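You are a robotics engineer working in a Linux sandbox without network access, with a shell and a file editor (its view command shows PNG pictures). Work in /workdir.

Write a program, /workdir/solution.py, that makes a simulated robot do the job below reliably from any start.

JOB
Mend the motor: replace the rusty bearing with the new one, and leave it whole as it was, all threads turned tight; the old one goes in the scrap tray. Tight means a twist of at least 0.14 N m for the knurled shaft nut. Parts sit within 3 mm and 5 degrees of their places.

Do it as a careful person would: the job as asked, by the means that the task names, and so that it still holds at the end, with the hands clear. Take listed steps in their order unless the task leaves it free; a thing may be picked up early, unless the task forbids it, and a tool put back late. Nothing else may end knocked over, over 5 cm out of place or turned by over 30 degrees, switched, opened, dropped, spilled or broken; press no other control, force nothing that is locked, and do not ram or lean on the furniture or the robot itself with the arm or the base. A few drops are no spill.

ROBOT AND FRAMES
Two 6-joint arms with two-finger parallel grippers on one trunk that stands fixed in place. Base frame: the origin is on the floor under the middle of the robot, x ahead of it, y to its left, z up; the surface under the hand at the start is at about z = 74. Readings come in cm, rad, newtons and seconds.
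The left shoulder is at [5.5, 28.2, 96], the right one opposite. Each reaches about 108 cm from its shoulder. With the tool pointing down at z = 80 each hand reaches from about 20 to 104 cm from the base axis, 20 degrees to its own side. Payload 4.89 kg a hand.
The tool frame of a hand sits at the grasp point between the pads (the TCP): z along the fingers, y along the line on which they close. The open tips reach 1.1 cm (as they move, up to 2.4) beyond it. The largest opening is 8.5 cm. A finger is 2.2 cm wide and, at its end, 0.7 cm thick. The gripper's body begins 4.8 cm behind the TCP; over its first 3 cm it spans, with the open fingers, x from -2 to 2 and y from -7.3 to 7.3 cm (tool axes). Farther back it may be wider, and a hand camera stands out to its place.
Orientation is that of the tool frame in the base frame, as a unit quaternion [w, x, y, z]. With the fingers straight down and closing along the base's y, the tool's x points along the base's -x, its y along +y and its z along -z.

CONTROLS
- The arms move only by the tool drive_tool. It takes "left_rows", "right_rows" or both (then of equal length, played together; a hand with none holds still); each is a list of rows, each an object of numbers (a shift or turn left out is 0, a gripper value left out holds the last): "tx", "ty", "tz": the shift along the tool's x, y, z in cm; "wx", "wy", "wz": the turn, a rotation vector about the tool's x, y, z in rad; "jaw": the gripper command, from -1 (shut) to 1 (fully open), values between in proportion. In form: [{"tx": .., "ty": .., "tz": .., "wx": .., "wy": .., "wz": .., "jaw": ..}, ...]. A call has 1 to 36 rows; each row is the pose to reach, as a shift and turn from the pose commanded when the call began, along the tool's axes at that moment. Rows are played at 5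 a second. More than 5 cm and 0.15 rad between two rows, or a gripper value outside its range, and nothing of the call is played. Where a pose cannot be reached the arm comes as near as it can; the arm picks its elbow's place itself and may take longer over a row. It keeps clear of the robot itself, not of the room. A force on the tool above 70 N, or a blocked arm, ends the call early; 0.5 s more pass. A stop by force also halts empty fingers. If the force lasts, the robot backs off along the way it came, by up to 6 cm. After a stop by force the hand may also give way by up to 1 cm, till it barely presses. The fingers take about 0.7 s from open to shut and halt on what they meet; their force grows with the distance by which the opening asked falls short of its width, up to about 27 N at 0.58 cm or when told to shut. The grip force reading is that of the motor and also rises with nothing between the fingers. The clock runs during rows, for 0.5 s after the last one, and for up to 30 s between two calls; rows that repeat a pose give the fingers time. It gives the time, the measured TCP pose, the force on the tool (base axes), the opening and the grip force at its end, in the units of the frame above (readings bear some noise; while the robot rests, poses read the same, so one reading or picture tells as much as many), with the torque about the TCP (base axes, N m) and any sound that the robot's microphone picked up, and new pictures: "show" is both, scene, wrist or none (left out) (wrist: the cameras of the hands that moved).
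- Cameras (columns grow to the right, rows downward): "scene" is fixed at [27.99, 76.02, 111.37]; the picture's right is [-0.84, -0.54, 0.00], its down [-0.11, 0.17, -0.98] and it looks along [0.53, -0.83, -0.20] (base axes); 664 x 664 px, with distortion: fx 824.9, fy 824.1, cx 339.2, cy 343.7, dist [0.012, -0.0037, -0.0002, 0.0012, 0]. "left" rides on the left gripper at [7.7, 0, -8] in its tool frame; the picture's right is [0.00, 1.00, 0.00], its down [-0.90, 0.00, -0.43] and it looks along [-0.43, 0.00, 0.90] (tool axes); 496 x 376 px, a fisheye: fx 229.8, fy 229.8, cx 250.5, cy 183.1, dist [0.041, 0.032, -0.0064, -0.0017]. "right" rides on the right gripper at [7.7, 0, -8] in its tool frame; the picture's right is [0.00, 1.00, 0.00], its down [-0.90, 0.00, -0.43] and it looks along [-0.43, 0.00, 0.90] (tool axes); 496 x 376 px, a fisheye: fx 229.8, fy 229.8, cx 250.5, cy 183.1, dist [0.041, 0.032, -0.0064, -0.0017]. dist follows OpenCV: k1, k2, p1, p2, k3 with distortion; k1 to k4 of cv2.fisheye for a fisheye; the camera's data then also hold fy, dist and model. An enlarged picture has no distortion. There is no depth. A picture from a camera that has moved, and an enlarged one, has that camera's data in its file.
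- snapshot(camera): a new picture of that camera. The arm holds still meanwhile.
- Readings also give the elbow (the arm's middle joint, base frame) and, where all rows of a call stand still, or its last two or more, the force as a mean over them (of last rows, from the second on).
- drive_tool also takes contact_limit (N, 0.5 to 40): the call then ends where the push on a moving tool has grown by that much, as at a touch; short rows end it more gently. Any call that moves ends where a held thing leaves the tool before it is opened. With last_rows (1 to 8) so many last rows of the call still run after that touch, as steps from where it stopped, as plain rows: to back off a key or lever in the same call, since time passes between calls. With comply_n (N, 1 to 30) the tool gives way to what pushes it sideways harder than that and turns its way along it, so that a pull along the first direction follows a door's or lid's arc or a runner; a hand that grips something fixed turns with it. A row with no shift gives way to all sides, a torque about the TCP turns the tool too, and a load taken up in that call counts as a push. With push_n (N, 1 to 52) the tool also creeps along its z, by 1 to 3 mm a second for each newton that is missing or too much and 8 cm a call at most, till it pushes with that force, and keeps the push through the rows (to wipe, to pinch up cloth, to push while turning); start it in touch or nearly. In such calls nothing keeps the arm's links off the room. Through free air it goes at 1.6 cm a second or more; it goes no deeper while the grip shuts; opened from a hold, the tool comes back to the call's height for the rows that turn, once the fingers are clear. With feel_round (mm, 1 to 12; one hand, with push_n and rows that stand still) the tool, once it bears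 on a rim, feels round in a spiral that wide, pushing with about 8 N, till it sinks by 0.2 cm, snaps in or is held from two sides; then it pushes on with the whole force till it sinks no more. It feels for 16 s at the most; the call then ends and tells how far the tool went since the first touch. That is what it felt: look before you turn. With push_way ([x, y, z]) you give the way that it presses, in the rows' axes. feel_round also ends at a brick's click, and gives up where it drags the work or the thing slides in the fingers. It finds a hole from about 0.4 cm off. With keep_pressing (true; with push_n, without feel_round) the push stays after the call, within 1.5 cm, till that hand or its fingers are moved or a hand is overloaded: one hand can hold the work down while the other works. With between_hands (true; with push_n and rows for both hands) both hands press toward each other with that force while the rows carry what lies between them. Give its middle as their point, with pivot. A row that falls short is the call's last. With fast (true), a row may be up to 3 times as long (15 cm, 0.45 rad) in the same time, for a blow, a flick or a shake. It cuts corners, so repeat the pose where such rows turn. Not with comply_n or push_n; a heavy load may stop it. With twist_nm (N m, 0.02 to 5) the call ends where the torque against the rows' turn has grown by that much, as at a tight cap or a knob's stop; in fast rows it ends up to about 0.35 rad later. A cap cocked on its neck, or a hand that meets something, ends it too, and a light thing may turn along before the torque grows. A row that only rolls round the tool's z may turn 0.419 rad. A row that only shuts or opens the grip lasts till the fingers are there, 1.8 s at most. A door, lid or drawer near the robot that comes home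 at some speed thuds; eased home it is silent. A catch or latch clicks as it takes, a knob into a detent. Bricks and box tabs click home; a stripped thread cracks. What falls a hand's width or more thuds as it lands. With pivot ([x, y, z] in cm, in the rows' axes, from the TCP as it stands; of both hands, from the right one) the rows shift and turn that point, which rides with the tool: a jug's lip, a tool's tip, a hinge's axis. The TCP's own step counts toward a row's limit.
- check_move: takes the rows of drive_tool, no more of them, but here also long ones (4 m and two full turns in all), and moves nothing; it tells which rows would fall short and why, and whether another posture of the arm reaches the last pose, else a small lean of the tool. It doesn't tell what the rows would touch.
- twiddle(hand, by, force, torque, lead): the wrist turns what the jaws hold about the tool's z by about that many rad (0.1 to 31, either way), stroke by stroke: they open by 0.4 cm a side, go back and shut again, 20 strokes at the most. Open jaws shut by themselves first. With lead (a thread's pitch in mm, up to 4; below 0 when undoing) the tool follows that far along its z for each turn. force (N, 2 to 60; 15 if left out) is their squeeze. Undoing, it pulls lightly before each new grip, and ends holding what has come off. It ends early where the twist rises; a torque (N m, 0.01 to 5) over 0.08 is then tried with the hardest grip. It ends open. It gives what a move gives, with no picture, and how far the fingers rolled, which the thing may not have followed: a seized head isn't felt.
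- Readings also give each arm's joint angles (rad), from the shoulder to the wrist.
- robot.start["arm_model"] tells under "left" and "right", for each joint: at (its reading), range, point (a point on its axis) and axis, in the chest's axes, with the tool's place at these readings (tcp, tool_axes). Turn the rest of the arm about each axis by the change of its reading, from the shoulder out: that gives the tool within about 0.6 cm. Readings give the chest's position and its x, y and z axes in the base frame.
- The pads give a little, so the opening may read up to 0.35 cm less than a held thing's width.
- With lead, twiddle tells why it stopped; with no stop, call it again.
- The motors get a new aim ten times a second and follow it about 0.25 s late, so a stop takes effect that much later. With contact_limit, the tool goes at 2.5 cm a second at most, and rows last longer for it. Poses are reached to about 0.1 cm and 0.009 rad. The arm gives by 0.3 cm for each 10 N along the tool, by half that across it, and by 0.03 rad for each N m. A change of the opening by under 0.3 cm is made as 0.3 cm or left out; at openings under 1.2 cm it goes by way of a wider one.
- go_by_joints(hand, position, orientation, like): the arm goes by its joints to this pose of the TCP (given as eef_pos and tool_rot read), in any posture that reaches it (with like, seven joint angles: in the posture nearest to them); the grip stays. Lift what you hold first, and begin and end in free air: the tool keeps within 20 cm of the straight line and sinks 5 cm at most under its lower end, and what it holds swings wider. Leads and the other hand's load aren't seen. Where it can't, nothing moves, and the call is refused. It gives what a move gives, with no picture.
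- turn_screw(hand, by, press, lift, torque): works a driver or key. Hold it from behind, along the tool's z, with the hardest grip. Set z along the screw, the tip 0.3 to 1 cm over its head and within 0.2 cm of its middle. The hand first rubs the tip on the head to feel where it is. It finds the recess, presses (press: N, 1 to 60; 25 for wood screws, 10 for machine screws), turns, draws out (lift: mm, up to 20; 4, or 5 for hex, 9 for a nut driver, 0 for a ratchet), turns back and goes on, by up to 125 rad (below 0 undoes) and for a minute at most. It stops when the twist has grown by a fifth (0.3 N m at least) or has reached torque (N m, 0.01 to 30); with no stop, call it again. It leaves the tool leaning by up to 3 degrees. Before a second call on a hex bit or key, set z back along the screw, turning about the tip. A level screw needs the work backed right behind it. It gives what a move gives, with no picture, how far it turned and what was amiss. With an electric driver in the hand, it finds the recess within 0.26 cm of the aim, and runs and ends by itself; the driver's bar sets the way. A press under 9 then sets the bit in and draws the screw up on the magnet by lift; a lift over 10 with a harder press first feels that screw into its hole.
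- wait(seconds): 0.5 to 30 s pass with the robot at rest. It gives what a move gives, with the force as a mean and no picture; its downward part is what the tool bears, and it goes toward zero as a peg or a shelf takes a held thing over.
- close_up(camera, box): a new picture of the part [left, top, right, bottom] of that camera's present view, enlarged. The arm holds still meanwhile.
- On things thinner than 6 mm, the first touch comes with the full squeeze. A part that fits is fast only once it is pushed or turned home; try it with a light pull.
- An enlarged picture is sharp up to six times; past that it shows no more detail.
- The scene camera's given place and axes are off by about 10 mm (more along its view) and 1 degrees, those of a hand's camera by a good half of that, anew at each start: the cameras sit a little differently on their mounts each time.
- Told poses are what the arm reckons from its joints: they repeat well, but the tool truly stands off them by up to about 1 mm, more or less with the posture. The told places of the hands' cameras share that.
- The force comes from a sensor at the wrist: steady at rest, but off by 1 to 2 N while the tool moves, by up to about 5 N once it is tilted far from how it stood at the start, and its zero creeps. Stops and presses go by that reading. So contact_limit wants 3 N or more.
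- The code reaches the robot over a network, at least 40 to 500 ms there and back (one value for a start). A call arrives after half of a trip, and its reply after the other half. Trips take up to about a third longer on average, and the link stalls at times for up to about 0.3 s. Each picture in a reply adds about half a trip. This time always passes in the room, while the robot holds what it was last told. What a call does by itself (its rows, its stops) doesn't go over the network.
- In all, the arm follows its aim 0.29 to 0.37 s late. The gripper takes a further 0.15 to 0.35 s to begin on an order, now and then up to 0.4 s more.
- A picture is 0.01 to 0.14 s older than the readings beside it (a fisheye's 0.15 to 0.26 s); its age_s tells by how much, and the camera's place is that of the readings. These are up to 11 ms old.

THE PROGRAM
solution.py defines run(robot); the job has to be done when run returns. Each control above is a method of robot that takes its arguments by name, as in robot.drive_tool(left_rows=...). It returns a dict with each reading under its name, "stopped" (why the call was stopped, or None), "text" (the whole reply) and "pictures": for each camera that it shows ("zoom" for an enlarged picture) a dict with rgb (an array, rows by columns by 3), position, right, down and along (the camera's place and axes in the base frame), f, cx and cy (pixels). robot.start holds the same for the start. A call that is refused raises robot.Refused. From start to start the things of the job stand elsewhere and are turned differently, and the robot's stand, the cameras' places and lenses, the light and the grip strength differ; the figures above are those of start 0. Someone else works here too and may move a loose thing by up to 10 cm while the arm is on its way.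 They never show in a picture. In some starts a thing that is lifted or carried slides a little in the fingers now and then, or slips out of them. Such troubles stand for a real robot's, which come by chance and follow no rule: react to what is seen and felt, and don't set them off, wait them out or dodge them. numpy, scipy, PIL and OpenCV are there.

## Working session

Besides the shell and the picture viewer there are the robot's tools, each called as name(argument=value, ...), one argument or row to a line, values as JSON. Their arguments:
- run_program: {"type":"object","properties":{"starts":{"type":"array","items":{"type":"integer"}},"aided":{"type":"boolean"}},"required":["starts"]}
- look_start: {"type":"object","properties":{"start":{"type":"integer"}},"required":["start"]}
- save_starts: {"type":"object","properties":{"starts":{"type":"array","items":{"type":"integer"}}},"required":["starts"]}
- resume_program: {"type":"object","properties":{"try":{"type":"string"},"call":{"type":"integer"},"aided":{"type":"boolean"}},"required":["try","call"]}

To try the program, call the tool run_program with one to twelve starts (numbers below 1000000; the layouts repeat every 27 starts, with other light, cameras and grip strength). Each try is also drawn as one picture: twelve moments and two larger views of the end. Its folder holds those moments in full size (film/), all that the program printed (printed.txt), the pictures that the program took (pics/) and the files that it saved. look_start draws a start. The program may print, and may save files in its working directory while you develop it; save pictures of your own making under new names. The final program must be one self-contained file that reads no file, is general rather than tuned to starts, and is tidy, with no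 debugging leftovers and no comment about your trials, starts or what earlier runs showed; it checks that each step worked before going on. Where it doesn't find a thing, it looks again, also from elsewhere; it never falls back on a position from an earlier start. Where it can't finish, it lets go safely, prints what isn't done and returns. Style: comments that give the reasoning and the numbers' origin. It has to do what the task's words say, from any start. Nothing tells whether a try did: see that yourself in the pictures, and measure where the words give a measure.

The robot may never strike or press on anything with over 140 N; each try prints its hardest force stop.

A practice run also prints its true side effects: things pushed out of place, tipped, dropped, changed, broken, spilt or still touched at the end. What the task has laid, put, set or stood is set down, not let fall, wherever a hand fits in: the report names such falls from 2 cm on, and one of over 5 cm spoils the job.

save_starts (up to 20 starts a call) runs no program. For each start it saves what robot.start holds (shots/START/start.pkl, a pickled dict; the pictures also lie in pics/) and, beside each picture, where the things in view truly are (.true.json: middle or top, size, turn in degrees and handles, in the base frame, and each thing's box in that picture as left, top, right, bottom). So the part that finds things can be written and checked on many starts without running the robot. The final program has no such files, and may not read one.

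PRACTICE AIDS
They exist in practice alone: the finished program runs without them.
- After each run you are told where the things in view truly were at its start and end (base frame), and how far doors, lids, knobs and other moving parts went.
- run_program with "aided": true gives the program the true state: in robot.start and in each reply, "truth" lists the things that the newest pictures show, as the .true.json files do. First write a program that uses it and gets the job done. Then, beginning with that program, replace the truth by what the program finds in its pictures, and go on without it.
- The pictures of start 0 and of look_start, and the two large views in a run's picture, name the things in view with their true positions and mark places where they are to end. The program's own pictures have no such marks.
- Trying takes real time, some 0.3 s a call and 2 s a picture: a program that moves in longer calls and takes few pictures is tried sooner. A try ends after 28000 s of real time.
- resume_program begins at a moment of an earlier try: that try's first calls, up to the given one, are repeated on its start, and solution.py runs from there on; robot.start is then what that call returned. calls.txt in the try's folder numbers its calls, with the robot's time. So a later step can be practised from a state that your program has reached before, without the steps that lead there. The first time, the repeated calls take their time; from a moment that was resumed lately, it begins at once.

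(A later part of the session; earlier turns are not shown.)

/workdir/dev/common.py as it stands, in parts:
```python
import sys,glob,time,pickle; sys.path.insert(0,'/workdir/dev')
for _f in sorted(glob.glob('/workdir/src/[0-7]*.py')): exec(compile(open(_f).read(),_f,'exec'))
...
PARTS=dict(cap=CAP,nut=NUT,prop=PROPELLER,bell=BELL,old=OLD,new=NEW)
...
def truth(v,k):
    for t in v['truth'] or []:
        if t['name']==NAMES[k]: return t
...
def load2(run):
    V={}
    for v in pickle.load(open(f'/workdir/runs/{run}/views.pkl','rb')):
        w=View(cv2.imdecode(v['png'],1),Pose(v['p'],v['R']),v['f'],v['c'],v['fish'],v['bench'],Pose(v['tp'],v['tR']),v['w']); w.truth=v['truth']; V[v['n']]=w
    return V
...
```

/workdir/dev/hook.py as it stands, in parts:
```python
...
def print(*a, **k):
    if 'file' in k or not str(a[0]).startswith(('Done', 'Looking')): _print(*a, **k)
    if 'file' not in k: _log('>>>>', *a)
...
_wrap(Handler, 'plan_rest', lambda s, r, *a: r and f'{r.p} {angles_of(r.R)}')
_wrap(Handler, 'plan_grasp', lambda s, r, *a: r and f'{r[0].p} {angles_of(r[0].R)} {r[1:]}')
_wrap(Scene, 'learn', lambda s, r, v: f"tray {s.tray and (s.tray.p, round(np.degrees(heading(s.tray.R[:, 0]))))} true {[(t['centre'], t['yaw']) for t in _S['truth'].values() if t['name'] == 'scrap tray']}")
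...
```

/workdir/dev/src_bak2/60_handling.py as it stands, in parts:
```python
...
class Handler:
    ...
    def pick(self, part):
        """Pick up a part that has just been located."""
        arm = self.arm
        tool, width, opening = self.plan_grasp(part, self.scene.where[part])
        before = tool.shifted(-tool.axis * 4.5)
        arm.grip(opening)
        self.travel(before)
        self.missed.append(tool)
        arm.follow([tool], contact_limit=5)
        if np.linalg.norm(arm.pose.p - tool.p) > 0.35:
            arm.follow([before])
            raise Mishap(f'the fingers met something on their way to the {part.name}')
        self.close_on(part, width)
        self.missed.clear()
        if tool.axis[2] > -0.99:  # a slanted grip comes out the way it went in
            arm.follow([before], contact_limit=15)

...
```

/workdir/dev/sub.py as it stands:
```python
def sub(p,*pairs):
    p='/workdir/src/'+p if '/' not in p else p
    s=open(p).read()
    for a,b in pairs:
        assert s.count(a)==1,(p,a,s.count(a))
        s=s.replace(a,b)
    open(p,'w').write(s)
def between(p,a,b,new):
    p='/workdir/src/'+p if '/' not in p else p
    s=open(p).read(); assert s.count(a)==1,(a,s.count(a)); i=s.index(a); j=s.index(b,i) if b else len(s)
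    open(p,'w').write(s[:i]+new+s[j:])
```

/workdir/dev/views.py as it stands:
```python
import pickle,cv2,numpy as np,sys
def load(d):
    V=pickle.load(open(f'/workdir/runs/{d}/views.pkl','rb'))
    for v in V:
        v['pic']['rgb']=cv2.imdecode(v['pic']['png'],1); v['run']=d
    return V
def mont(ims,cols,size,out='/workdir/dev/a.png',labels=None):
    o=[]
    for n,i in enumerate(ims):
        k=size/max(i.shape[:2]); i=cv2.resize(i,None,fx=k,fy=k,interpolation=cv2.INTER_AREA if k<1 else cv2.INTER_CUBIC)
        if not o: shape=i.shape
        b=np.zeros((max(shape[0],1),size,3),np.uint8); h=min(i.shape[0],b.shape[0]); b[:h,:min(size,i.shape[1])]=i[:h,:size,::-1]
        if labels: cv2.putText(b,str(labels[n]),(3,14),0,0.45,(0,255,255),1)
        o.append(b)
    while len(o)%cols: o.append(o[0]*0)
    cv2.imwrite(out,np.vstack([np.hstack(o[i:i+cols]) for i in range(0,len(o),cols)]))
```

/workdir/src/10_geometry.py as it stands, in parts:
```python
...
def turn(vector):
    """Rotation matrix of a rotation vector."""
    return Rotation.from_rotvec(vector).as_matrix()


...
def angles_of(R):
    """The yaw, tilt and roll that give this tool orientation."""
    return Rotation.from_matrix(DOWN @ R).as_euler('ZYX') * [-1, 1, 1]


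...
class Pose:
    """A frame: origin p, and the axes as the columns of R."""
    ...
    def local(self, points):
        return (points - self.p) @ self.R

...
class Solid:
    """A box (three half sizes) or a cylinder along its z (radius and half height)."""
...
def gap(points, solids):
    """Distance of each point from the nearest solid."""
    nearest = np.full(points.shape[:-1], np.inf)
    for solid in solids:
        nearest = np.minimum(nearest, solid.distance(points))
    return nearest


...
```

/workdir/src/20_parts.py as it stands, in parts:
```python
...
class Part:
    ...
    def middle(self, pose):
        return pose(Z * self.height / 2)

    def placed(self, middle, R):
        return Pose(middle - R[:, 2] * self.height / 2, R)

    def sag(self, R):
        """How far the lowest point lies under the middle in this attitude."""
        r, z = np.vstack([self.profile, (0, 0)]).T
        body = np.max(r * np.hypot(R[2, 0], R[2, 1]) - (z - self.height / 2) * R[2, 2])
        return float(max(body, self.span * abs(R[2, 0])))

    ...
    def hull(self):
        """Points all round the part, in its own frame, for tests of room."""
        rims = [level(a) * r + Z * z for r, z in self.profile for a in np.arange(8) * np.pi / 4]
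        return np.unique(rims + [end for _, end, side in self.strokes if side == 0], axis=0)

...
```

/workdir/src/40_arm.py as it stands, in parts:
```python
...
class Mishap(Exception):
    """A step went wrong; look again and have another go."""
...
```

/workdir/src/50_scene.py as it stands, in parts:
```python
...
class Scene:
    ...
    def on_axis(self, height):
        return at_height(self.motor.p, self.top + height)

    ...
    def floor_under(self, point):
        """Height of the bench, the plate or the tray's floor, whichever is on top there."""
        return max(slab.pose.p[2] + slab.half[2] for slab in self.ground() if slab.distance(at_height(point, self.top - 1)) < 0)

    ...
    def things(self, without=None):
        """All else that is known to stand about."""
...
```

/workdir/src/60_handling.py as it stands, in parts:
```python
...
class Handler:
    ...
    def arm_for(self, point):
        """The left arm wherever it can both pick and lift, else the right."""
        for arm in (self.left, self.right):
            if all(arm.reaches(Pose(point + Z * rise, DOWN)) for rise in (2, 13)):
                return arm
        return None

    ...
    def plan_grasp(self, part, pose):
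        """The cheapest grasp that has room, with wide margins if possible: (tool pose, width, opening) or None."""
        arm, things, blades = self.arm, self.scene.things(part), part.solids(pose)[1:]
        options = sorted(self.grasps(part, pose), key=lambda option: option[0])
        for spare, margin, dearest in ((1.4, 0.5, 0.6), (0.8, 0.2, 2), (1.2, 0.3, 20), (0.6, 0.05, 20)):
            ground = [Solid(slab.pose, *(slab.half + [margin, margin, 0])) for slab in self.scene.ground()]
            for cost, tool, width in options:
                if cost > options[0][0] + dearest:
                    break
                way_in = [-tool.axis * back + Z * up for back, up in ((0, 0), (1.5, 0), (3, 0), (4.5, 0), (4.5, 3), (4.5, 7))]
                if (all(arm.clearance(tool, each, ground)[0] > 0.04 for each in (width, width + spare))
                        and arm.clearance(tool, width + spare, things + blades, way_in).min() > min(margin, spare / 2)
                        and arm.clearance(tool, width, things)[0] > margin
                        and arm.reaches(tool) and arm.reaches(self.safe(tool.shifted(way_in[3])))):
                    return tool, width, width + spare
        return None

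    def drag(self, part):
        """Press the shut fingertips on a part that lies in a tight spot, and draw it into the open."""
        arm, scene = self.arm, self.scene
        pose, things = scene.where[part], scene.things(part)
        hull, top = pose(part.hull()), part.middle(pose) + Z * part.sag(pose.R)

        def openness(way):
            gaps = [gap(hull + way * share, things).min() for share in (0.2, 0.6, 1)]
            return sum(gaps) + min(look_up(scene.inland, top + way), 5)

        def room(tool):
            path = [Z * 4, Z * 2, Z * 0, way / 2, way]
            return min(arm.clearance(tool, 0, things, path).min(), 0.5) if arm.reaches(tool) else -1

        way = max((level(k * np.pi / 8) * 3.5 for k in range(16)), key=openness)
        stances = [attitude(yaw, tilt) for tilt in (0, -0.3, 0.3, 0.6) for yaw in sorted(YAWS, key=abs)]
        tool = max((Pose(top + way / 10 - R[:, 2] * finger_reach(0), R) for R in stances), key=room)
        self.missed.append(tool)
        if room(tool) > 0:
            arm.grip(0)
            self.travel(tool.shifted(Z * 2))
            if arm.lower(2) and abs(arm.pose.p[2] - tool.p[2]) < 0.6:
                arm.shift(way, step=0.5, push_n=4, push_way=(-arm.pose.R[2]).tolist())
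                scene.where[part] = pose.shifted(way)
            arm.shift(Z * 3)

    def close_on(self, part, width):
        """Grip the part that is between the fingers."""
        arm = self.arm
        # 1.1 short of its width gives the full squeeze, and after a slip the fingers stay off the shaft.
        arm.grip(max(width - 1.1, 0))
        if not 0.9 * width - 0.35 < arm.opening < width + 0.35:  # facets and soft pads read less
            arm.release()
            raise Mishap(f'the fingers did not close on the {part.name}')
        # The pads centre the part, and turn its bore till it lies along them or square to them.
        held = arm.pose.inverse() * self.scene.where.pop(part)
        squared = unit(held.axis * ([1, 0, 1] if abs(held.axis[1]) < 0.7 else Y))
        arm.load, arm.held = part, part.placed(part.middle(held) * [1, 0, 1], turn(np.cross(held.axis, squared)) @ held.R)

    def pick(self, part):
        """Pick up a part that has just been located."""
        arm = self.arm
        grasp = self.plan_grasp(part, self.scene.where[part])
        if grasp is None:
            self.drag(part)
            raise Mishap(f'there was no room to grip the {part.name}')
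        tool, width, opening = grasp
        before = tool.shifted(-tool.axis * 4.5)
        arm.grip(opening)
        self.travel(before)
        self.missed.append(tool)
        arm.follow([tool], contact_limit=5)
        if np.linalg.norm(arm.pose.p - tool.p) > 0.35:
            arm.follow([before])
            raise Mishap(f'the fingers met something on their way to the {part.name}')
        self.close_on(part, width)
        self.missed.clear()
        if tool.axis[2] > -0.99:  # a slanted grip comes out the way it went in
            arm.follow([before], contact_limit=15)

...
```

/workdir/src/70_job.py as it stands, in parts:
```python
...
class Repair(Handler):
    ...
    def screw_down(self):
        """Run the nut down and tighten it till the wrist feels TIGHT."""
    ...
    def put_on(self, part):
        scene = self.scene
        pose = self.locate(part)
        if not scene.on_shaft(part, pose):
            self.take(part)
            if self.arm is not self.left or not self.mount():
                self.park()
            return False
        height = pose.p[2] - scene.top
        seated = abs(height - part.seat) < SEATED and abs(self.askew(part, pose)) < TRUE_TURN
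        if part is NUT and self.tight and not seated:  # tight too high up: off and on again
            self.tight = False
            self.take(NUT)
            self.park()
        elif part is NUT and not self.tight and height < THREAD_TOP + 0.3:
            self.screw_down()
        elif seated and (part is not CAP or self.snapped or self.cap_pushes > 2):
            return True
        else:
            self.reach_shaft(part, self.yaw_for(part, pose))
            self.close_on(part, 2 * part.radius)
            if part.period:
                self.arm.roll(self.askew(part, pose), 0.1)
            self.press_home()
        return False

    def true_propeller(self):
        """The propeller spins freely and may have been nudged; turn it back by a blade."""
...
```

run_program(
  starts=[132,142,143],
  aided=true,
)

```text
start 132: the program ran to its end; ended at 865 s after 442 calls; force stops 0; side effects: none; picture: runs/020_start132/film.png
truly, at the start (base frame, cm): new bearing middle [85.7, -2.8, 74.5], turned -35.0 degrees; motor bell middle [80.5, 12.5, 80.0], turned -90.0 degrees; long propeller middle [80.5, 12.5, 82.4], turned -90.0 degrees; knurled shaft nut middle [80.5, 12.5, 83.7], turned -90.0 degrees; spinner cap middle [80.5, 12.5, 85.6], turned -90.0 degrees; mend scrap top [73.5, -9.8, 74.4], turned -114.0 degrees; scrap tray middle [73.5, -9.8, 75.4], turned -114.0 degrees; round cell middle [64.5, -41.5, 78.1], turned 90.0 degrees; round cell middle [69.5, -41.5, 78.1], turned 90.0 degrees
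truly, at the end (base frame, cm): motor bell middle [80.5, 12.5, 80.0], turned -90.0 degrees; long propeller middle [80.4, 12.5, 82.4], turned -90.0 degrees; knurled shaft nut middle [80.5, 12.5, 83.7], turned -97.0 degrees; spinner cap middle [80.5, 12.5, 85.6], turned -152.0 degrees; rusty bearing middle [74.0, -9.6, 74.9], turned -90.0 degrees; mend scrap top [73.5, -9.8, 74.4], turned -114.0 degrees; round cell middle [64.5, -41.5, 78.1], turned 90.0 degrees; round cell middle [64.5, -46.5, 78.1], turned 90.0 degrees; round cell middle [64.5, -51.5, 78.1], turned 90.0 degrees; round cell middle [69.5, -41.5, 78.1], turned 90.0 degrees; round cell middle [69.5, -46.5, 78.1], turned 90.0 degrees; round cell middle [64.5, -56.5, 78.1], turned 90.0 degrees; round cell middle [69.5, -51.5, 78.1], turned 90.0 degrees; cell holder middle [67.0, -49.0, 75.1], turned -90.0 degrees; round cell middle [69.5, -56.5, 78.1], turned 90.0 degrees; red tape gun middle [59.9, 72.2, 76.9], turned 5.0 degrees
Trying again: there was no room to grip the new bearing.
Trying again: there was no room to grip the motor bell.
Trying again: there was no room to grip the propeller.
Trying again: there was no room to grip the shaft nut.
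Trying again: there was no room to grip the spinner cap.
calls 442 clock 864.8 real 1227

start 142: the program ran to its end; ended at 920 s after 422 calls; force stops 0; side effects: none; picture: runs/020_start142/film.png
truly, at the start (base frame, cm): new bearing middle [67.1, 14.4, 74.5], turned -168.0 degrees; motor bell middle [75.5, 7.5, 80.0], turned -90.0 degrees; long propeller middle [75.5, 7.5, 82.4], turned -90.0 degrees; knurled shaft nut middle [75.5, 7.5, 83.7], turned -90.0 degrees; spinner cap middle [75.5, 7.5, 85.6], turned -90.0 degrees; mend scrap top [65.5, -14.2, 74.4], turned -33.0 degrees; scrap tray middle [65.5, -14.2, 75.4], turned -33.0 degrees; round cell middle [59.5, -46.5, 78.1], turned 90.0 degrees; round cell middle [64.5, -46.5, 78.1], turned 90.0 degrees; round cell middle [59.5, -51.5, 78.1], turned 90.0 degrees; round cell middle [64.5, -51.5, 78.1], turned 90.0 degrees; round cell middle [59.5, -56.5, 78.1], turned 90.0 degrees; cell holder middle [62.0, -54.0, 75.1], turned -90.0 degrees
truly, at the end (base frame, cm): motor bell middle [75.5, 7.5, 80.0], turned -95.0 degrees; long propeller middle [75.5, 7.5, 82.4], turned -90.0 degrees; knurled shaft nut middle [75.5, 7.5, 83.7], turned -114.0 degrees; spinner cap middle [75.5, 7.5, 85.6], turned -23.0 degrees; rusty bearing middle [65.4, -14.1, 74.9], turned -90.0 degrees; mend scrap top [65.5, -14.2, 74.4], turned -33.0 degrees; round cell middle [59.5, -46.5, 78.1], turned 90.0 degrees; round cell middle [59.5, -51.5, 78.1], turned 90.0 degrees; round cell middle [64.5, -46.5, 78.1], turned 90.0 degrees; round cell middle [59.5, -56.5, 78.1], turned 90.0 degrees; round cell middle [64.5, -51.5, 78.1], turned 90.0 degrees; round cell middle [64.5, -56.5, 78.1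], turned 90.0 degrees; cell holder middle [62.0, -54.0, 75.1], turned -90.0 degrees; round cell middle [59.5, -61.5, 78.1], turned 90.0 degrees; round cell middle [64.5, -61.5, 78.1], turned 90.0 degrees; link frame middle [75.5, -54.0, 74.8], turned -90.0 degrees
Trying again: there was no room to grip the new bearing.
Trying again: there was no room to grip the motor bell.
Trying again: there was no room to grip the propeller.
Trying again: there was no room to grip the shaft nut.
Trying again: there was no room to grip the spinner cap.
calls 422 clock 919.9 real 1240

start 143: the program ran to its end; ended at 971 s after 445 calls; force stops 0; side effects: none; picture: runs/020_start143/film.png
truly, at the start (base frame, cm): new bearing middle [82.9, 2.9, 74.5], turned 73.0 degrees; motor bell middle [80.5, 12.5, 80.0], turned -90.0 degrees; long propeller middle [80.5, 12.5, 82.4], turned -90.0 degrees; knurled shaft nut middle [80.5, 12.5, 83.7], turned -90.0 degrees; spinner cap middle [80.5, 12.5, 85.6], turned -90.0 degrees; mend scrap top [80.5, -17.5, 74.4], turned -90.0 degrees; round cell middle [64.5, -41.5, 78.1], turned 90.0 degrees; round cell middle [69.5, -41.5, 78.1], turned 90.0 degrees
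truly, at the end (base frame, cm): motor bell middle [80.5, 12.5, 80.0], turned -90.0 degrees; long propeller middle [80.4, 12.5, 82.4], turned -90.0 degrees; knurled shaft nut middle [80.5, 12.5, 83.7], turned -100.0 degrees; spinner cap middle [80.5, 12.5, 85.6], turned -119.0 degrees; rusty bearing middle [81.0, -18.0, 74.9], turned -90.0 degrees; mend scrap top [80.5, -17.5, 74.4], turned -90.0 degrees; round cell middle [64.5, -41.5, 78.1], turned 90.0 degrees; round cell middle [64.5, -46.5, 78.1], turned 90.0 degrees; round cell middle [64.5, -51.5, 78.1], turned 90.0 degrees; round cell middle [69.5, -41.5, 78.1], turned 90.0 degrees; round cell middle [69.5, -46.5, 78.1], turned 90.0 degrees; round cell middle [64.5, -56.5, 78.1], turned 90.0 degrees; round cell middle [69.5, -51.5, 78.1], turned 90.0 degrees; cell holder middle [67.0, -49.0, 75.1], turned -90.0 degrees; red tape gun middle [59.8, 72.2, 76.9], turned 5.0 degrees; link frame middle [80.5, -49.0, 74.8], turned -90.0 degrees
Trying again: the motor bell slipped out of the fingers.
Trying again: there was no room to grip the new bearing.
Trying again: there was no room to grip the motor bell.
Trying again: there was no room to grip the propeller.
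Trying again: there was no room to grip the shaft nut.
Trying again: there was no room to grip the spinner cap.
calls 445 clock 970.7 real 1342
```

```bash
cd /workdir; grep -E "FORCED|drag|# inspect" runs/020_start132/log.txt | sed -n 10,60p | cut -c1-200; echo; grep -E "bell|propeller|true_prop" runs/020_start142/log.txt | grep -v "  fit" | tail -32 | cut -c1-200
```

```text
   # inspect 3.0s new bearing mid [85.76 -2.77 74.46] lean 0 yaw 0.0 ERR [ 0.06  0.03 -0.04] ttilt 0 tyaw -35.0
>>>> FORCED DRAG new bearing
189 [364] r pick/drag/grip  n1  p[85.65 -2.86 80.96] a[-0.01  0.    0.  ] f[-0.  0.  0.] t-0.01 w0.0 g33.6 
190 [365] r pick/drag/travel  n2  p[85.72 -2.4  79.94] a[0. 0. 0.] f[-0.  0. -0.] t0.02 w0.0 g34.0 
191 [366] r pick/drag/travel  n2 {'contact_limit': 6} p[85.74 -2.41 79.36] a[0. 0. 0.] f[0. 1. 0.] t0.01 w0.0 g34.1 
192 [367] r pick/drag/lower  n2 {'contact_limit': 5} p[85.79 -2.37 77.84] a[0. 0. 0.] f[0. 1. 0.] t0.0 w0.0 g34.1 
193 [369] r pick/drag/lower  n14 {'contact_limit': 3} p[85.74 -2.44 77.36] a[0. 0. 0.] f[0. 1. 0.] t0.01 w0.0 g31.8 stopped in row 8 (right hand): the force on the tool changed by as muc
194 [372] r pick/drag/shift  n8 {'push_n': 4} p[85.73  1.09 76.81] a[0. 0. 0.] f[0. 0. 0.] t0.0 w0.0 g33.8 
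195 [373] r pick/drag/shift  n3  p[85.74  1.09 79.77] a[0. 0. 0.] f[ 0.  0. -1.] t0.01 w0.0 g33.5 
   # inspect 1.9s new bearing None true [85.7, -2.9, 74.5] tilt 0
   # inspect 1.0s new bearing mid [85.74 -2.9  74.46] lean 0 yaw 0.1 ERR [ 0.04  0.   -0.04] ttilt 0 tyaw -34.0
   # inspect 1.0s new bearing mid [80.7   2.33 74.46] lean 0 yaw 0.2 ERR [ 0.1   0.13 -0.04] ttilt 0 tyaw -38.0
   # inspect 0.5s new bearing mid [80.6  12.67 80.61] lean 0 yaw 0.1 ERR [ 0.1   0.17 -0.09] ttilt 0 tyaw -37.0
   # inspect 1.1s motor bell mid [79.05 30.61 75.76] lean 0 yaw 0.1 ERR [ 0.05  0.11 -0.04] ttilt 0 tyaw -90.0
>>>> FORCED DRAG motor bell
241 [475] l pick/drag/grip  n1  p[78.96 30.61 83.64] a[0. 0. 0.] f[-0.  1.  0.] t0.03 w0.0 g30.5 
242 [476] l pick/drag/travel  n2  p[79.17 30.91 81.92] a[-0.01  0.   -0.  ] f[-0.  1.  1.] t0.03 w0.0 g30.4 
243 [477] l pick/drag/lower  n2 {'contact_limit': 5} p[79.19 30.95 80.44] a[-0.  0. -0.] f[-0.  1.  1.] t0.06 w0.0 g30.4 
244 [479] l pick/drag/lower  n15 {'contact_limit': 3} p[79.15 30.96 79.94] a[-0.  0. -0.] f[0. 1. 2.] t0.01 w0.0 g30.1 stopped in row 8 (left hand): the force on the tool changed by as much
245 [482] l pick/drag/shift  n8 {'push_n': 4} p[80.52 34.2  79.97] a[-0.    0.   -0.01] f[-1.  1.  4.] t0.0 w0.0 g30.8 
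246 [483] l pick/drag/shift  n3  p[80.48 34.16 82.87] a[-0.  0. -0.] f[-0.  1.  0.] t0.02 w0.0 g30.4 
   # inspect 2.8s motor bell None true [79.0, 30.5, 75.8] tilt 0
   # inspect 1.1s motor bell mid [79.07 30.61 75.76] lean 0 yaw -0.1 ERR [ 0.07  0.11 -0.04] ttilt 0 tyaw -90.0
   # inspect 0.7s motor bell mid [80.6  12.66 79.9 ] lean 0 yaw -0.2 ERR [ 0.1   0.16 -0.1 ] ttilt 0 tyaw -90.0
   # inspect 1.4s propeller mid [70.1  15.59 74.56] lean 0 yaw 90.1 ERR [ 0.    0.09 -0.04] ttilt 0 tyaw -90.0
>>>> FORCED DRAG propeller
271 [530] l pick/drag/grip  n1  p[70.03 15.5  84.16] a[0.01 0.   0.  ] f[0. 1. 1.] t0.02 w0.0 g30.5 
272 [532] l pick/drag/travel  n3  p[69.83 15.76 80.11] a[-0. -0. -0.] f[0. 0. 1.] t0.04 w0.0 g29.6 
273 [533] l pick/drag/travel  n2 {'contact_limit': 6} p[69.76 15.69 79.56] a[ 0.01 -0.   -0.  ] f[0. 1. 1.] t0.03 w0.0 g30.8 
274 [534] l pick/drag/lower  n2 {'contact_limit': 5} p[69.77 15.67 78.04] a[ 0.01 -0.   -0.  ] f[-0.  0.  1.] t0.04 w0.0 g29.6 
275 [536] l pick/drag/lower  n14 {'contact_limit': 3} p[69.77 15.65 77.56] a[ 0.01 -0.   -0.  ] f[0. 1. 1.] t0.04 w0.0 g29.5 stopped in row 8 (left hand): the force on the tool changed by as much
276 [539] l pick/drag/shift  n8 {'push_n': 4} p[66.51 17.04 77.18] a[ 0.01 -0.   -0.  ] f[1. 1. 1.] t0.02 w0.0 g30.4 
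277 [540] l pick/drag/shift  n3  p[66.54 17.05 80.19] a[ 0.01 -0.   -0.  ] f[0. 1. 0.] t0.0 w0.0 g30.0 
   # inspect 4.5s propeller None true [70.0, 15.5, 74.6] tilt 0
   # inspect 1.5s propeller mid [70.05 15.6  74.56] lean 0 yaw -89.3 ERR [ 0.05  0.1  -0.04] ttilt 0 tyaw -89.0
   # inspect 1.3s propeller mid [80.54 12.63 82.26] lean 0 yaw -90.0 ERR [ 0.14  0.13 -0.14] ttilt 0 tyaw -90.0
   # inspect 0.6s shaft nut mid [74.49  3.76 74.66] lean 0 yaw 112.1 ERR [ 0.09  0.16 -0.04] ttilt 0 tyaw -112.0
>>>> FORCED DRAG shaft nut
303 [593] l pick/drag/grip  n1  p[74.51  3.67 81.37] a[ 0. -0.  0.] f[0. 1. 1.] t0.02 w0.0 g29.7 
304 [594] l pick/drag/travel  n2  p[74.19  3.91 79.79] a[ 0.  0. -0.] f[0. 1. 1.] t0.03 w0.0 g29.2 
305 [596] l pick/drag/lower  n2 {'contact_limit': 5} p[74.18  3.9  78.27] a[ 0.  0. -0.] f[-0.  0.  1.] t0.05 w0.0 g29.2 
306 [598] l pick/drag/lower  n14 {'contact_limit': 3} p[74.21  3.93 77.74] a[ 0.  0. -0.] f[-0.  1.  2.] t0.03 w0.0 g29.2 stopped in row 8 (left hand): the force on the tool changed by as much
307 [600] l pick/drag/shift  n8 {'push_n': 4} p[70.97  5.21 77.28] a[ 0.  0. -0.] f[0. 1. 0.] t0.01 w0.0 g28.6 
308 [602] l pick/drag/shift  n3  p[70.95  5.25 80.27] a[ 0.  0. -0.] f[ 0.  1. -0.] t0.02 w0.0 g29.3 
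   # inspect 1.7s shaft nut None true [74.4, 3.6, 74.7] tilt 0
   # inspect 0.6s shaft nut mid [74.53  3.75 74.66] lean 0 yaw -0.0 ERR [ 0.13  0.15 -0.04] ttilt 0 tyaw -111.0
   # inspect 0.5s shaft nut mid [80.56 12.64 84.44] lean 0 yaw 15.0 ERR [ 0.06  0.14 -0.06] ttilt 0 tyaw -97.0
   # inspect 0.5s shaft nut mid [80.55 12.64 83.68] lean 0 yaw -0.0 ERR [ 0.05  0.14 -0.02] ttilt 0 tyaw -97.0
   # inspect 0.5s spinner cap mid [75.95 23.14 75.11] lean 0 yaw 0.0 ERR [0.05 0.14 0.01] ttilt 0 tyaw -90.0
>>>> FORCED DRAG spinner cap
401 [780] l pick/drag/grip  n1  p[76.1  23.07 82.26] a[ 0.   -0.01  0.  ] f[-0.  0.  1.] t0.03 w0.0 g33.8 

   # inspect 1.1s propeller mid [75.5   7.52 82.34] lean 0 yaw -89.9 ERR [-0.    0.02 -0.06] ttilt 0 tyaw -90.0
   # inspect 1.6s propeller mid [74.06 25.51 74.55] lean 0 yaw -90.0 ERR [-0.04  0.01 -0.05] ttilt 0 tyaw -90.0
>>>> Done: take off the propeller
   # inspect 0.8s motor bell mid [75.5   7.52 79.93] lean 0 yaw 0.1 ERR [ 0.    0.02 -0.07] ttilt 0 tyaw -90.0
   # inspect 1.2s motor bell mid [65.07  1.45 75.75] lean 0 yaw 0.1 ERR [-0.03  0.05 -0.05] ttilt 0 tyaw -90.0
>>>> Done: take off the motor bell
   # inspect 1.1s motor bell mid [65.1   1.44 75.75] lean 0 yaw 0.2 ERR [ 0.    0.04 -0.05] ttilt 0 tyaw -90.0
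>>>> FORCED DRAG motor bell
>>>> Trying again: there was no room to grip the motor bell.
   # inspect 2.7s motor bell None true [65.1, 1.4, 75.8] tilt 0
>>>> Looking for the motor bell.
   # inspect 1.1s motor bell mid [65.09  1.44 75.75] lean 0 yaw 0.1 ERR [-0.01  0.04 -0.05] ttilt 0 tyaw -90.0
   # inspect 0.7s motor bell mid [75.48  7.52 79.92] lean 0 yaw 0.4 ERR [-0.02  0.02 -0.08] ttilt 0 tyaw -90.0
>>>> Done: put on the motor bell
   # inspect 1.5s propeller mid [74.06 25.53 74.55] lean 0 yaw -89.9 ERR [-0.04  0.03 -0.05] ttilt 0 tyaw -90.0
>>>> FORCED DRAG propeller
>>>> Trying again: there was no room to grip the propeller.
   # inspect 4.6s propeller None true [74.1, 25.5, 74.6] tilt 0
>>>> Looking for the propeller.
   # inspect 1.3s propeller mid [74.07 25.52 74.55] lean 0 yaw -90.0 ERR [-0.03  0.02 -0.05] ttilt 0 tyaw -90.0
   # inspect 1.1s propeller mid [75.52  7.52 82.38] lean 0 yaw -91.1 ERR [-0.08  0.02 -0.02] ttilt 0 tyaw -91.0
>>>> Done: put on the propeller
   # inspect 1.0s propeller mid [75.53  7.52 82.43] lean 0 yaw -84.4 ERR [-0.07  0.02  0.03] ttilt 0 tyaw -84.0
414 [896] l true_propeller/grip  n1  p[75.5   7.52 91.97] a[-0.01 -0.    0.  ] f[ 0. -0.  0.] t0.03 w4.32 g0.2 
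415 [900] l true_propeller/travel  n16  p[75.01 12.73 85.57] a[-1.48  0.   -0.  ] f[-0.  0.  0.] t0.03 w4.32 g0.0 
416 [902] l true_propeller/travel  n2 {'contact_limit': 6} p[75.04 12.71 84.05] a[-1.47 -0.    0.  ] f[-0.  0.  0.] t0.02 w4.32 g0.0 
417 [904] l true_propeller/grip  n1  p[75.04 12.71 84.14] a[-1.47 -0.   -0.01] f[-1.  0.  2.] t-0.02 w2.44 g19.3 
418 [906] l true_propeller  n3 {'contact_limit': 15} p[75.43 12.7  84.21] a[-1.57 -0.    0.  ] f[-3.  1.  5.] t-0.08 w2.38 g17.8 
419 [908] l true_propeller/grip  n1  p[75.44 12.7  84.16] a[-1.57 -0.   -0.  ] f[0. 0. 0.] t0.0 w4.19 g0.0 
   # inspect 1.1s propeller mid [75.5   7.51 82.39] lean 1 yaw -90.4 ERR [-0.    0.01 -0.01] ttilt 0 tyaw -90.0
>>>> Done: set the propeller as it was
```

```bash
cd /workdir; cat > dev/t_yaw.py <<'E'
import sys; sys.path.insert(0,'dev')
from common import *
for run in sys.argv[1:]:
    V=load2(run); last=None
    for n,v in V.items():
        s=[v.truth.get(k,{}).get('yaw') for k in ('motor bell','long propeller')]
        if s!=last: print(run,n,s); last=s
E
python dev/t_yaw.py 020_start142; cat dev/summ.py
```

```text
020_start142 3 [-90.0, -90.0]
020_start142 257 [-90.0, -91.0]
020_start142 270 [-90.0, -84.0]
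020_start142 421 [-95.0, -90.0]
import sys,re,glob,numpy as np
for d in sorted(sum([glob.glob(f'/workdir/runs/{a}*') for a in sys.argv[1:]],[])):
    L=open(d+'/log.txt').read().split('\n'); q={}; err={}; last=None; notes=[]; slow=0; fm=0
    for l in L:
        m=re.match(r'\s+fit (.*) n(\d+) q([\d.]+)',l)
        if m: last=(last or [])+[float(m[3])]
        m=re.match(r'\s+# (inspect|check_load|calibrate) ([\d.]+)s (.*)',l)
        if m:
            slow=max(slow,float(m[2]))
            e=re.search(r'ERR \[(.*?)\]',l); 
            if e:
                e=np.array(e[1].split(),float); err.setdefault(m[1],[]).append(e)
                if np.abs(e).max()>0.25: notes.append(l.strip()[:170])
            elif 'None' in l or 'False' in l: notes.append(l.strip()[:170])
            if last: q.setdefault(m[1],[]).append(max(last))
        if l.startswith('   #') or re.match(r'\d',l): last=None
        m=re.search(r' f\[(.*?)\]',l)
        if m: fm=max(fm,np.abs(np.array(m[1].split(),float)).max())
        if 'REACH' in l or 'thud' in l or 'crack' in l or ('>>>>' in l and 'Done' not in l): notes.append(l[:170])
    tw=[float(m[1]) for l in L for m in [re.search(r'screw_down/roll  n1 .* t([-\d.]+) ',l)] if m]
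    print(d.split('/')[-1],' '.join(f'{k[:4]}: q{min(q.get(k,[9])):.2f} e{np.abs(v).max(0)}' for k,v in err.items()),f'cpu{slow} f{fm:.0f} tw{tw[-1:]}',[l.split()[-1][:5] for l in L if '# feel_bench' in l],'snap' if any('snap' in l and 'HEARD' in l for l in L) else '')
    for n in notes[:14]: print('    ',n)
```

```bash
cd /workdir; awk '/^257 /,/^272 /' runs/020_start142/log.txt | cut -c1-190; grep -A25 "slipped" runs/020_start143/log.txt | cut -c1-170 | head -30; grep -B6 "slipped" runs/020_start143/log.txt | cut -c1-190
```

```text
257 l inspect/look_at/close_up close_up 
      fit propeller n53 q0.81 [75.52  7.52 82.38] lean 0
   # inspect 1.1s propeller mid [75.52  7.52 82.38] lean 0 yaw -91.1 ERR [-0.08  0.02 -0.02] ttilt 0 tyaw -91.0
>>>> Done: put on the propeller
258 [561] l inspect/look_at/travel  n11  p[70.87 -2.83 81.36] a[-0.01  0.    0.  ] f[-2.  0.  1.] t0.02 w4.09 g0.1 
259 [563] l inspect/look_at/grip  n1  p[70.87 -2.83 81.37] a[-0.01  0.    0.  ] f[-1.  0.  1.] t0.01 w4.39 g0.2 
260 l inspect/look_at/close_up close_up 
      fit shaft nut n2 q0.85 [71.01 -2.92 74.64] lean 1
   # inspect 0.6s shaft nut mid [71.   -2.92 74.65] lean 0 yaw 111.9 ERR [-0.   -0.02 -0.05] ttilt 0 tyaw -113.0
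>>>> FORCED DRAG shaft nut
261 [566] l pick/drag/grip  n1  p[70.87 -2.83 81.37] a[-0.01  0.    0.  ] f[-1.  0.  0.] t0.02 w0.0 g26.7 
262 [568] l pick/drag/travel  n6  p[70.65 -2.92 80.17] a[ 0.25 -0.3  -0.  ] f[-1.  0.  0.] t0.02 w0.0 g26.7 
263 [569] l pick/drag/travel  n2 {'contact_limit': 6} p[70.57 -3.   79.65] a[ 0.25 -0.3  -0.  ] f[-1.  0.  0.] t0.0 w0.0 g26.3 
264 [571] l pick/drag/lower  n2 {'contact_limit': 5} p[70.58 -3.   78.16] a[ 0.25 -0.3  -0.  ] f[-1.  0.  0.] t0.03 w0.0 g26.7 
265 [573] l pick/drag/lower  n15 {'contact_limit': 3} p[70.6  -3.01 77.96] a[ 0.25 -0.3  -0.  ] f[-1.  0.  2.] t0.02 w0.0 g26.5 stopped in row 5 (left hand): the force on the tool changed by
266 [575] l pick/drag/shift  n8 {'push_n': 4} p[73.85 -1.65 77.49] a[ 0.25 -0.3  -0.  ] f[-2.  0.  0.] t0.01 w0.0 g27.4 
267 [577] l pick/drag/shift  n3  p[73.84 -1.65 80.52] a[ 0.25 -0.3  -0.  ] f[-1. -0.  0.] t0.0 w0.0 g26.2 
>>>> Trying again: there was no room to grip the shaft nut.
268 [580] l inspect/look_at/travel  n11  p[74.22 -1.59 86.3 ] a[ 0. -0.  0.] f[-1.  0.  0.] t0.0 w0.0 g26.7 
269 [582] l inspect/look_at/grip  n1  p[74.22 -1.59 86.32] a[ 0. -0.  0.] f[-0.  0.  0.] t0.01 w4.39 g0.2 
270 l inspect/look_at/close_up close_up 
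      fit shaft nut n2 q0.03 [72.58 -1.43 74.23] lean 174
      fit shaft nut n118 q0.22 [72.12 -2.44 74.88] lean 67
   # inspect 1.6s shaft nut None true [71.1, -2.9, 74.7] tilt 0
>>>> Looking for the shaft nut.
271 [586] l search/overview/travel  n6  p[71.18 -1.58 92.96] a[ 0.  0. -0.] f[-0.  0. -0.] t0.0 w4.39 g0.1 
272 [588] l search/overview/grip  n1  p[71.19 -1.58 92.95] a[ 0.    0.01 -0.  ] f[-0.  0. -0.] t0.01 w8.51 g0.0 
>>>> Trying again: the motor bell slipped out of the fingers.
146 [309] l recover wait n0 {'seconds': 1} p[80.53 12.52 85.55] a[-0.    0.   -0.01] f[-0.  0. -0.] t-0.02 w4.4 g0.1 
147 [311] l recover/grip  n1  p[80.53 12.52 85.55] a[-0.    0.   -0.01] f[-0.  0. -0.] t-0.02 w6.89 g0.0 
148 [313] l inspect/look_at/travel  n3  p[80.52 12.51 88.28] a[-0.  0.  0.] f[-0.  1. -0.] t-0.01 w6.89 g0.0 
149 l inspect/look_at/close_up close_up 
      fit motor bell n4 q0.86 [80.51 12.48 79.98] lean 0
   # inspect 0.7s motor bell mid [80.51 12.48 79.98] lean 0 yaw 1.9 ERR [ 0.01 -0.12 -0.02] ttilt 0 tyaw -88.0
150 [315] l take/reach_shaft/travel  n2  p[80.45 12.43 88.37] a[-0.  0.  0.] f[ 0.  1. -0.] t-0.01 w6.89 g0.1 
151 [319] l take_off/take/reach_shaft  n4 {'contact_limit': 5} p[80.55 12.53 81.36] a[ 0.   -0.01  0.01] f[-0.  1.  0.] t0.02 w6.89 g0.1 
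152 [321] l take/close_on/grip  n1  p[80.55 12.52 81.37] a[ 0.   -0.01  0.01] f[-1.  0.  0.] t0.03 w5.49 g36.1 
153 [325] l take_off/take/shift  n5 {'contact_limit': 35} p[80.59 12.48 89.13] a[ 0.   -0.01  0.01] f[-0.  1. -2.] t-0.01 w5.49 g35.7 
   # plan_rest 0.0s [80.55 -4.02 77.2 ] [0. 0. 0.]
154 [329] l park/set_down/travel  n15  p[80.44 -4.   83.08] a[-0. -0. -0.] f[ 0.  1. -2.] t-0.01 w5.49 g35.8 
155 l set_down/check_load/close_up close_up 
      fit motor bell n4 q0.84 [80.44 -4.03 81.7 ] lean 1
   # check_load 0.4s True held [ 0.01 -0.02  3.18] mid [80.44 -4.03 81.7 ] lean 1 yaw 1.9 ERR [-0.06 -0.03 -0.  ] ttilt 1 tyaw -88.0
156 [333] l park/set_down/lower  n4 {'contact_limit': 5} p[80.5  -4.   77.71] a[-0. -0. -0.] f[ 0.  1. -1.] t0.03 w5.49 g35.8 
157 [335] l park/set_down/lower  n14 {'contact_limit': 3} p[80.46 -3.95 77.21] a[-0. -0. -0.] f[-0.  1.  1.] t0.0 w5.49 g35.6 stopped in row 9 (left hand): the force on t
158 [337] l set_down/release/grip  n1  p[80.46 -3.95 77.21] a[-0. -0. -0.] f[-0.  1.  0.] t0.0 w6.72 g0.1 
159 [339] l inspect/look_at/travel  n5  p[80.47 -4.09 83.6 ] a[ 0.    0.   -0.01] f[-0.  1. -0.] t-0.02 w6.72 g0.2 
160 [341] l inspect/look_at/grip  n1  p[80.47 -4.09 83.59] a[ 0.    0.   -0.01] f[-0.  1. -0.] t-0.02 w7.03 g0.0 
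161 l inspect/look_at/close_up close_up 
      fit motor bell n8 q0.82 [80.44 -3.97 75.81] lean 0
   # inspect 1.2s motor bell mid [80.45 -3.96 75.79] lean 0 yaw 1.9 ERR [-0.05 -0.06 -0.01] ttilt 0 tyaw -88.0
>>>> Done: take off the motor bell
162 [346] l inspect/look_at/travel  n11  p[80.48 12.51 88.11] a[-0.  0.  0.] f[ 0.  0. -0.] t0.0 w7.03 g0.1 
      fit motor bell n4 q0.84 [80.47 12.49 79.98] lean 0
   # inspect 0.8s motor bell mid [80.47 12.49 79.98] lean 0 yaw 0.1 ERR [-0.03 -0.01 -0.02] ttilt 0 tyaw -90.0
142 [300] l take/reach_shaft/travel  n2  p[80.48 12.55 88.33] a[-0.  0.  0.] f[-0.  1.  0.] t0.01 w6.89 g0.1 
143 [304] l take_off/take/reach_shaft  n4 {'contact_limit': 5} p[80.47 12.45 81.42] a[-0.    0.   -0.01] f[-0.  1.  0.] t0.0 w6.89 g0.1 
144 [305] l take/close_on/grip  n1  p[80.47 12.46 81.43] a[-0.   -0.   -0.01] f[-0.  1.  0.] t0.0 w5.49 g35.7 
145 [308] l take_off/take/shift  n5 {'contact_limit': 35} p[80.53 12.52 85.54] a[-0.   -0.   -0.01] f[-0.  0. -0.] t-0.03 w4.4 g0.0 stopped in row 3 (left hand): the held thing left the tool
>>>> Trying again: the motor bell slipped out of the fingers.
```

```bash
cd /workdir; cat > /tmp/e4.py <<'E'
import sys; sys.path.insert(0,'/workdir/dev')
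from sub import *
between('60_handling.py',"    def drag(self, part):","    def close_on(",'')
sub('60_handling.py',
("""        grasp = self.plan_grasp(part, self.scene.where[part])
        if grasp is None:
            self.drag(part)
            raise Mishap(f'there was no room to grip the {part.name}')
        tool, width, opening = grasp
""","""        tool, width, opening = self.plan_grasp(part, self.scene.where[part])
"""),
("""with wide margins if possible: (tool pose, width, opening) or None.\"\"\"""","""with wide margins if possible: tool pose, width, opening.\"\"\""""),
("""        for spare, margin, dearest in ((1.4, 0.5, 0.6), (0.8, 0.2, 2), (1.2, 0.3, 20), (0.6, 0.05, 20)):
            ground = [Solid(slab.pose, *(slab.half + [margin, margin, 0])) for slab in self.scene.ground()]
""","""        # The last margin is the error of the map itself: the fingers go in by feel and stop at a touch.
        for spare, margin, dearest in ((1.4, 0.5, 0.6), (0.8, 0.2, 2), (1.2, 0.3, 20), (0.6, 0.05, 20), (0.5, -0.25, 20)):
            ground = [Solid(slab.pose, *(slab.half + [margin, margin, 0])) for slab in self.scene.ground()]
"""),
("""                    return tool, width, width + spare
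        return None
""","""                    return tool, width, width + spare
        self.missed.append(pose)
        raise Mishap(f'there is no room to grip the {part.name}')
"""))
sub('70_job.py',
("""            self.screw_down()
""","""            if self.true_propeller():  # last chance: the nut clamps it to the bell
                self.screw_down()
"""))
sub('/workdir/dev/hook.py',("""lambda s, r, *a: r and f'{r[0].p} {angles_of(r[0].R)} {r[1:]}')""","""lambda s, r, *a: f'{r[0].p} {angles_of(r[0].R)} {r[1:]}')"""))
E
python /tmp/e4.py; cat > dev/t_tight.py <<'E'
import sys; sys.path.insert(0,'dev')
from common import *
class R: pass
def make(start=0):
    r=R(); r.start=pickle.load(open(f'shots/{start}/start.pkl','rb')); return Repair(r)
h=make(); s=h.scene; s.motor=Pose([85.5,12.5,0]); s.leaflet=Pose([93,12.5,0]); s.tray=Pose([76,-8,0],turn(Z*0.3)); s.inland[:]=10
rng=np.random.default_rng(int(sys.argv[2]) if len(sys.argv)>2 else 0)
def drop(part,xy,R):
    for z in np.arange(90,73,-0.1):
        pose=part.placed(np.r_[xy,z],R); H=pose(part.hull())
        if gap(H,s.ground()+s.things()).min()<0.06: return pose
for key in sys.argv[1].split(','):
    part=PARTS[key]; N=0; tot=0; res=[]
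    while N<60:
        xy=np.array([rng.uniform(68,94),rng.uniform(-16,22)])
        R=turn(Z*rng.uniform(0,6.3))@turn(Y*(rng.choice([0,np.pi/2,np.pi]) if key!='prop' else 0))
        if gap(np.r_[xy,75.2][None],s.things())[0]>part.span+0.8: continue
        pose=drop(part,xy,R); low=part.middle(pose)[2]-part.sag(R)-74
        if low>0.95 or abs(low-(s.floor_under(pose.p)-74))>0.15: continue
        N+=1; s.where={part:pose}; h.missed=[]; t=time.time(); h.arm=h.arm_for(part.middle(pose))
        try:
            tool,w,o=h.plan_grasp(part,pose); k=int(abs(o-w-0.5)<0.01)
        except Mishap: k=2
        res.append(k)
        if k: print(key,k,np.round(part.middle(pose)-s.on_axis(0),1),'tray',np.round(s.tray.local(part.middle(pose))[:2],1),'lean',round(np.degrees(pose.lean)),round(time.time()-t,1),h.arm.side)
        s.where={}
    print(key,np.bincount(res))
E
(timeout 500 python dev/t_tight.py nut,cap,bell 1 > /tmp/d1.txt &  timeout 500 python dev/t_tight.py new,prop 2 > /tmp/d2.txt; wait); cat /tmp/d1.txt /tmp/d2.txt
```

```text
Traceback (most recent call last):
  File "/workdir/dev/t_tight.py", line 22, in <module>
    tool,w,o=h.plan_grasp(part,pose); k=int(abs(o-w-0.5)<0.01)
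             ~~~~~~~~~~~~^^^^^^^^^^^
  File "/workdir/src/60_handling.py", line 319, in plan_grasp
    if (all(arm.clearance(tool, each, ground)[0] > 0.04 for each in (width, width + spare))
        ~~~^^^^^^^^^^^^^^^^^^^^^^^^^^^^^^^^^^^^^^^^^^^^^^^^^^^^^^^^^^^^^^^^^^^^^^^^^^^^^^^^
  File "/workdir/src/60_handling.py", line 319, in <genexpr>
    if (all(arm.clearance(tool, each, ground)[0] > 0.04 for each in (width, width + spare))
            ^^^^^^^^^^^^^
AttributeError: 'NoneType' object has no attribute 'clearance'
Traceback (most recent call last):
  File "/workdir/dev/t_tight.py", line 22, in <module>
    tool,w,o=h.plan_grasp(part,pose); k=int(abs(o-w-0.5)<0.01)
             ~~~~~~~~~~~~^^^^^^^^^^^
  File "/workdir/src/60_handling.py", line 319, in plan_grasp
    if (all(arm.clearance(tool, each, ground)[0] > 0.04 for each in (width, width + spare))
        ~~~^^^^^^^^^^^^^^^^^^^^^^^^^^^^^^^^^^^^^^^^^^^^^^^^^^^^^^^^^^^^^^^^^^^^^^^^^^^^^^^^
  File "/workdir/src/60_handling.py", line 319, in <genexpr>
    if (all(arm.clearance(tool, each, ground)[0] > 0.04 for each in (width, width + spare))
            ^^^^^^^^^^^^^
AttributeError: 'NoneType' object has no attribute 'clearance'
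```

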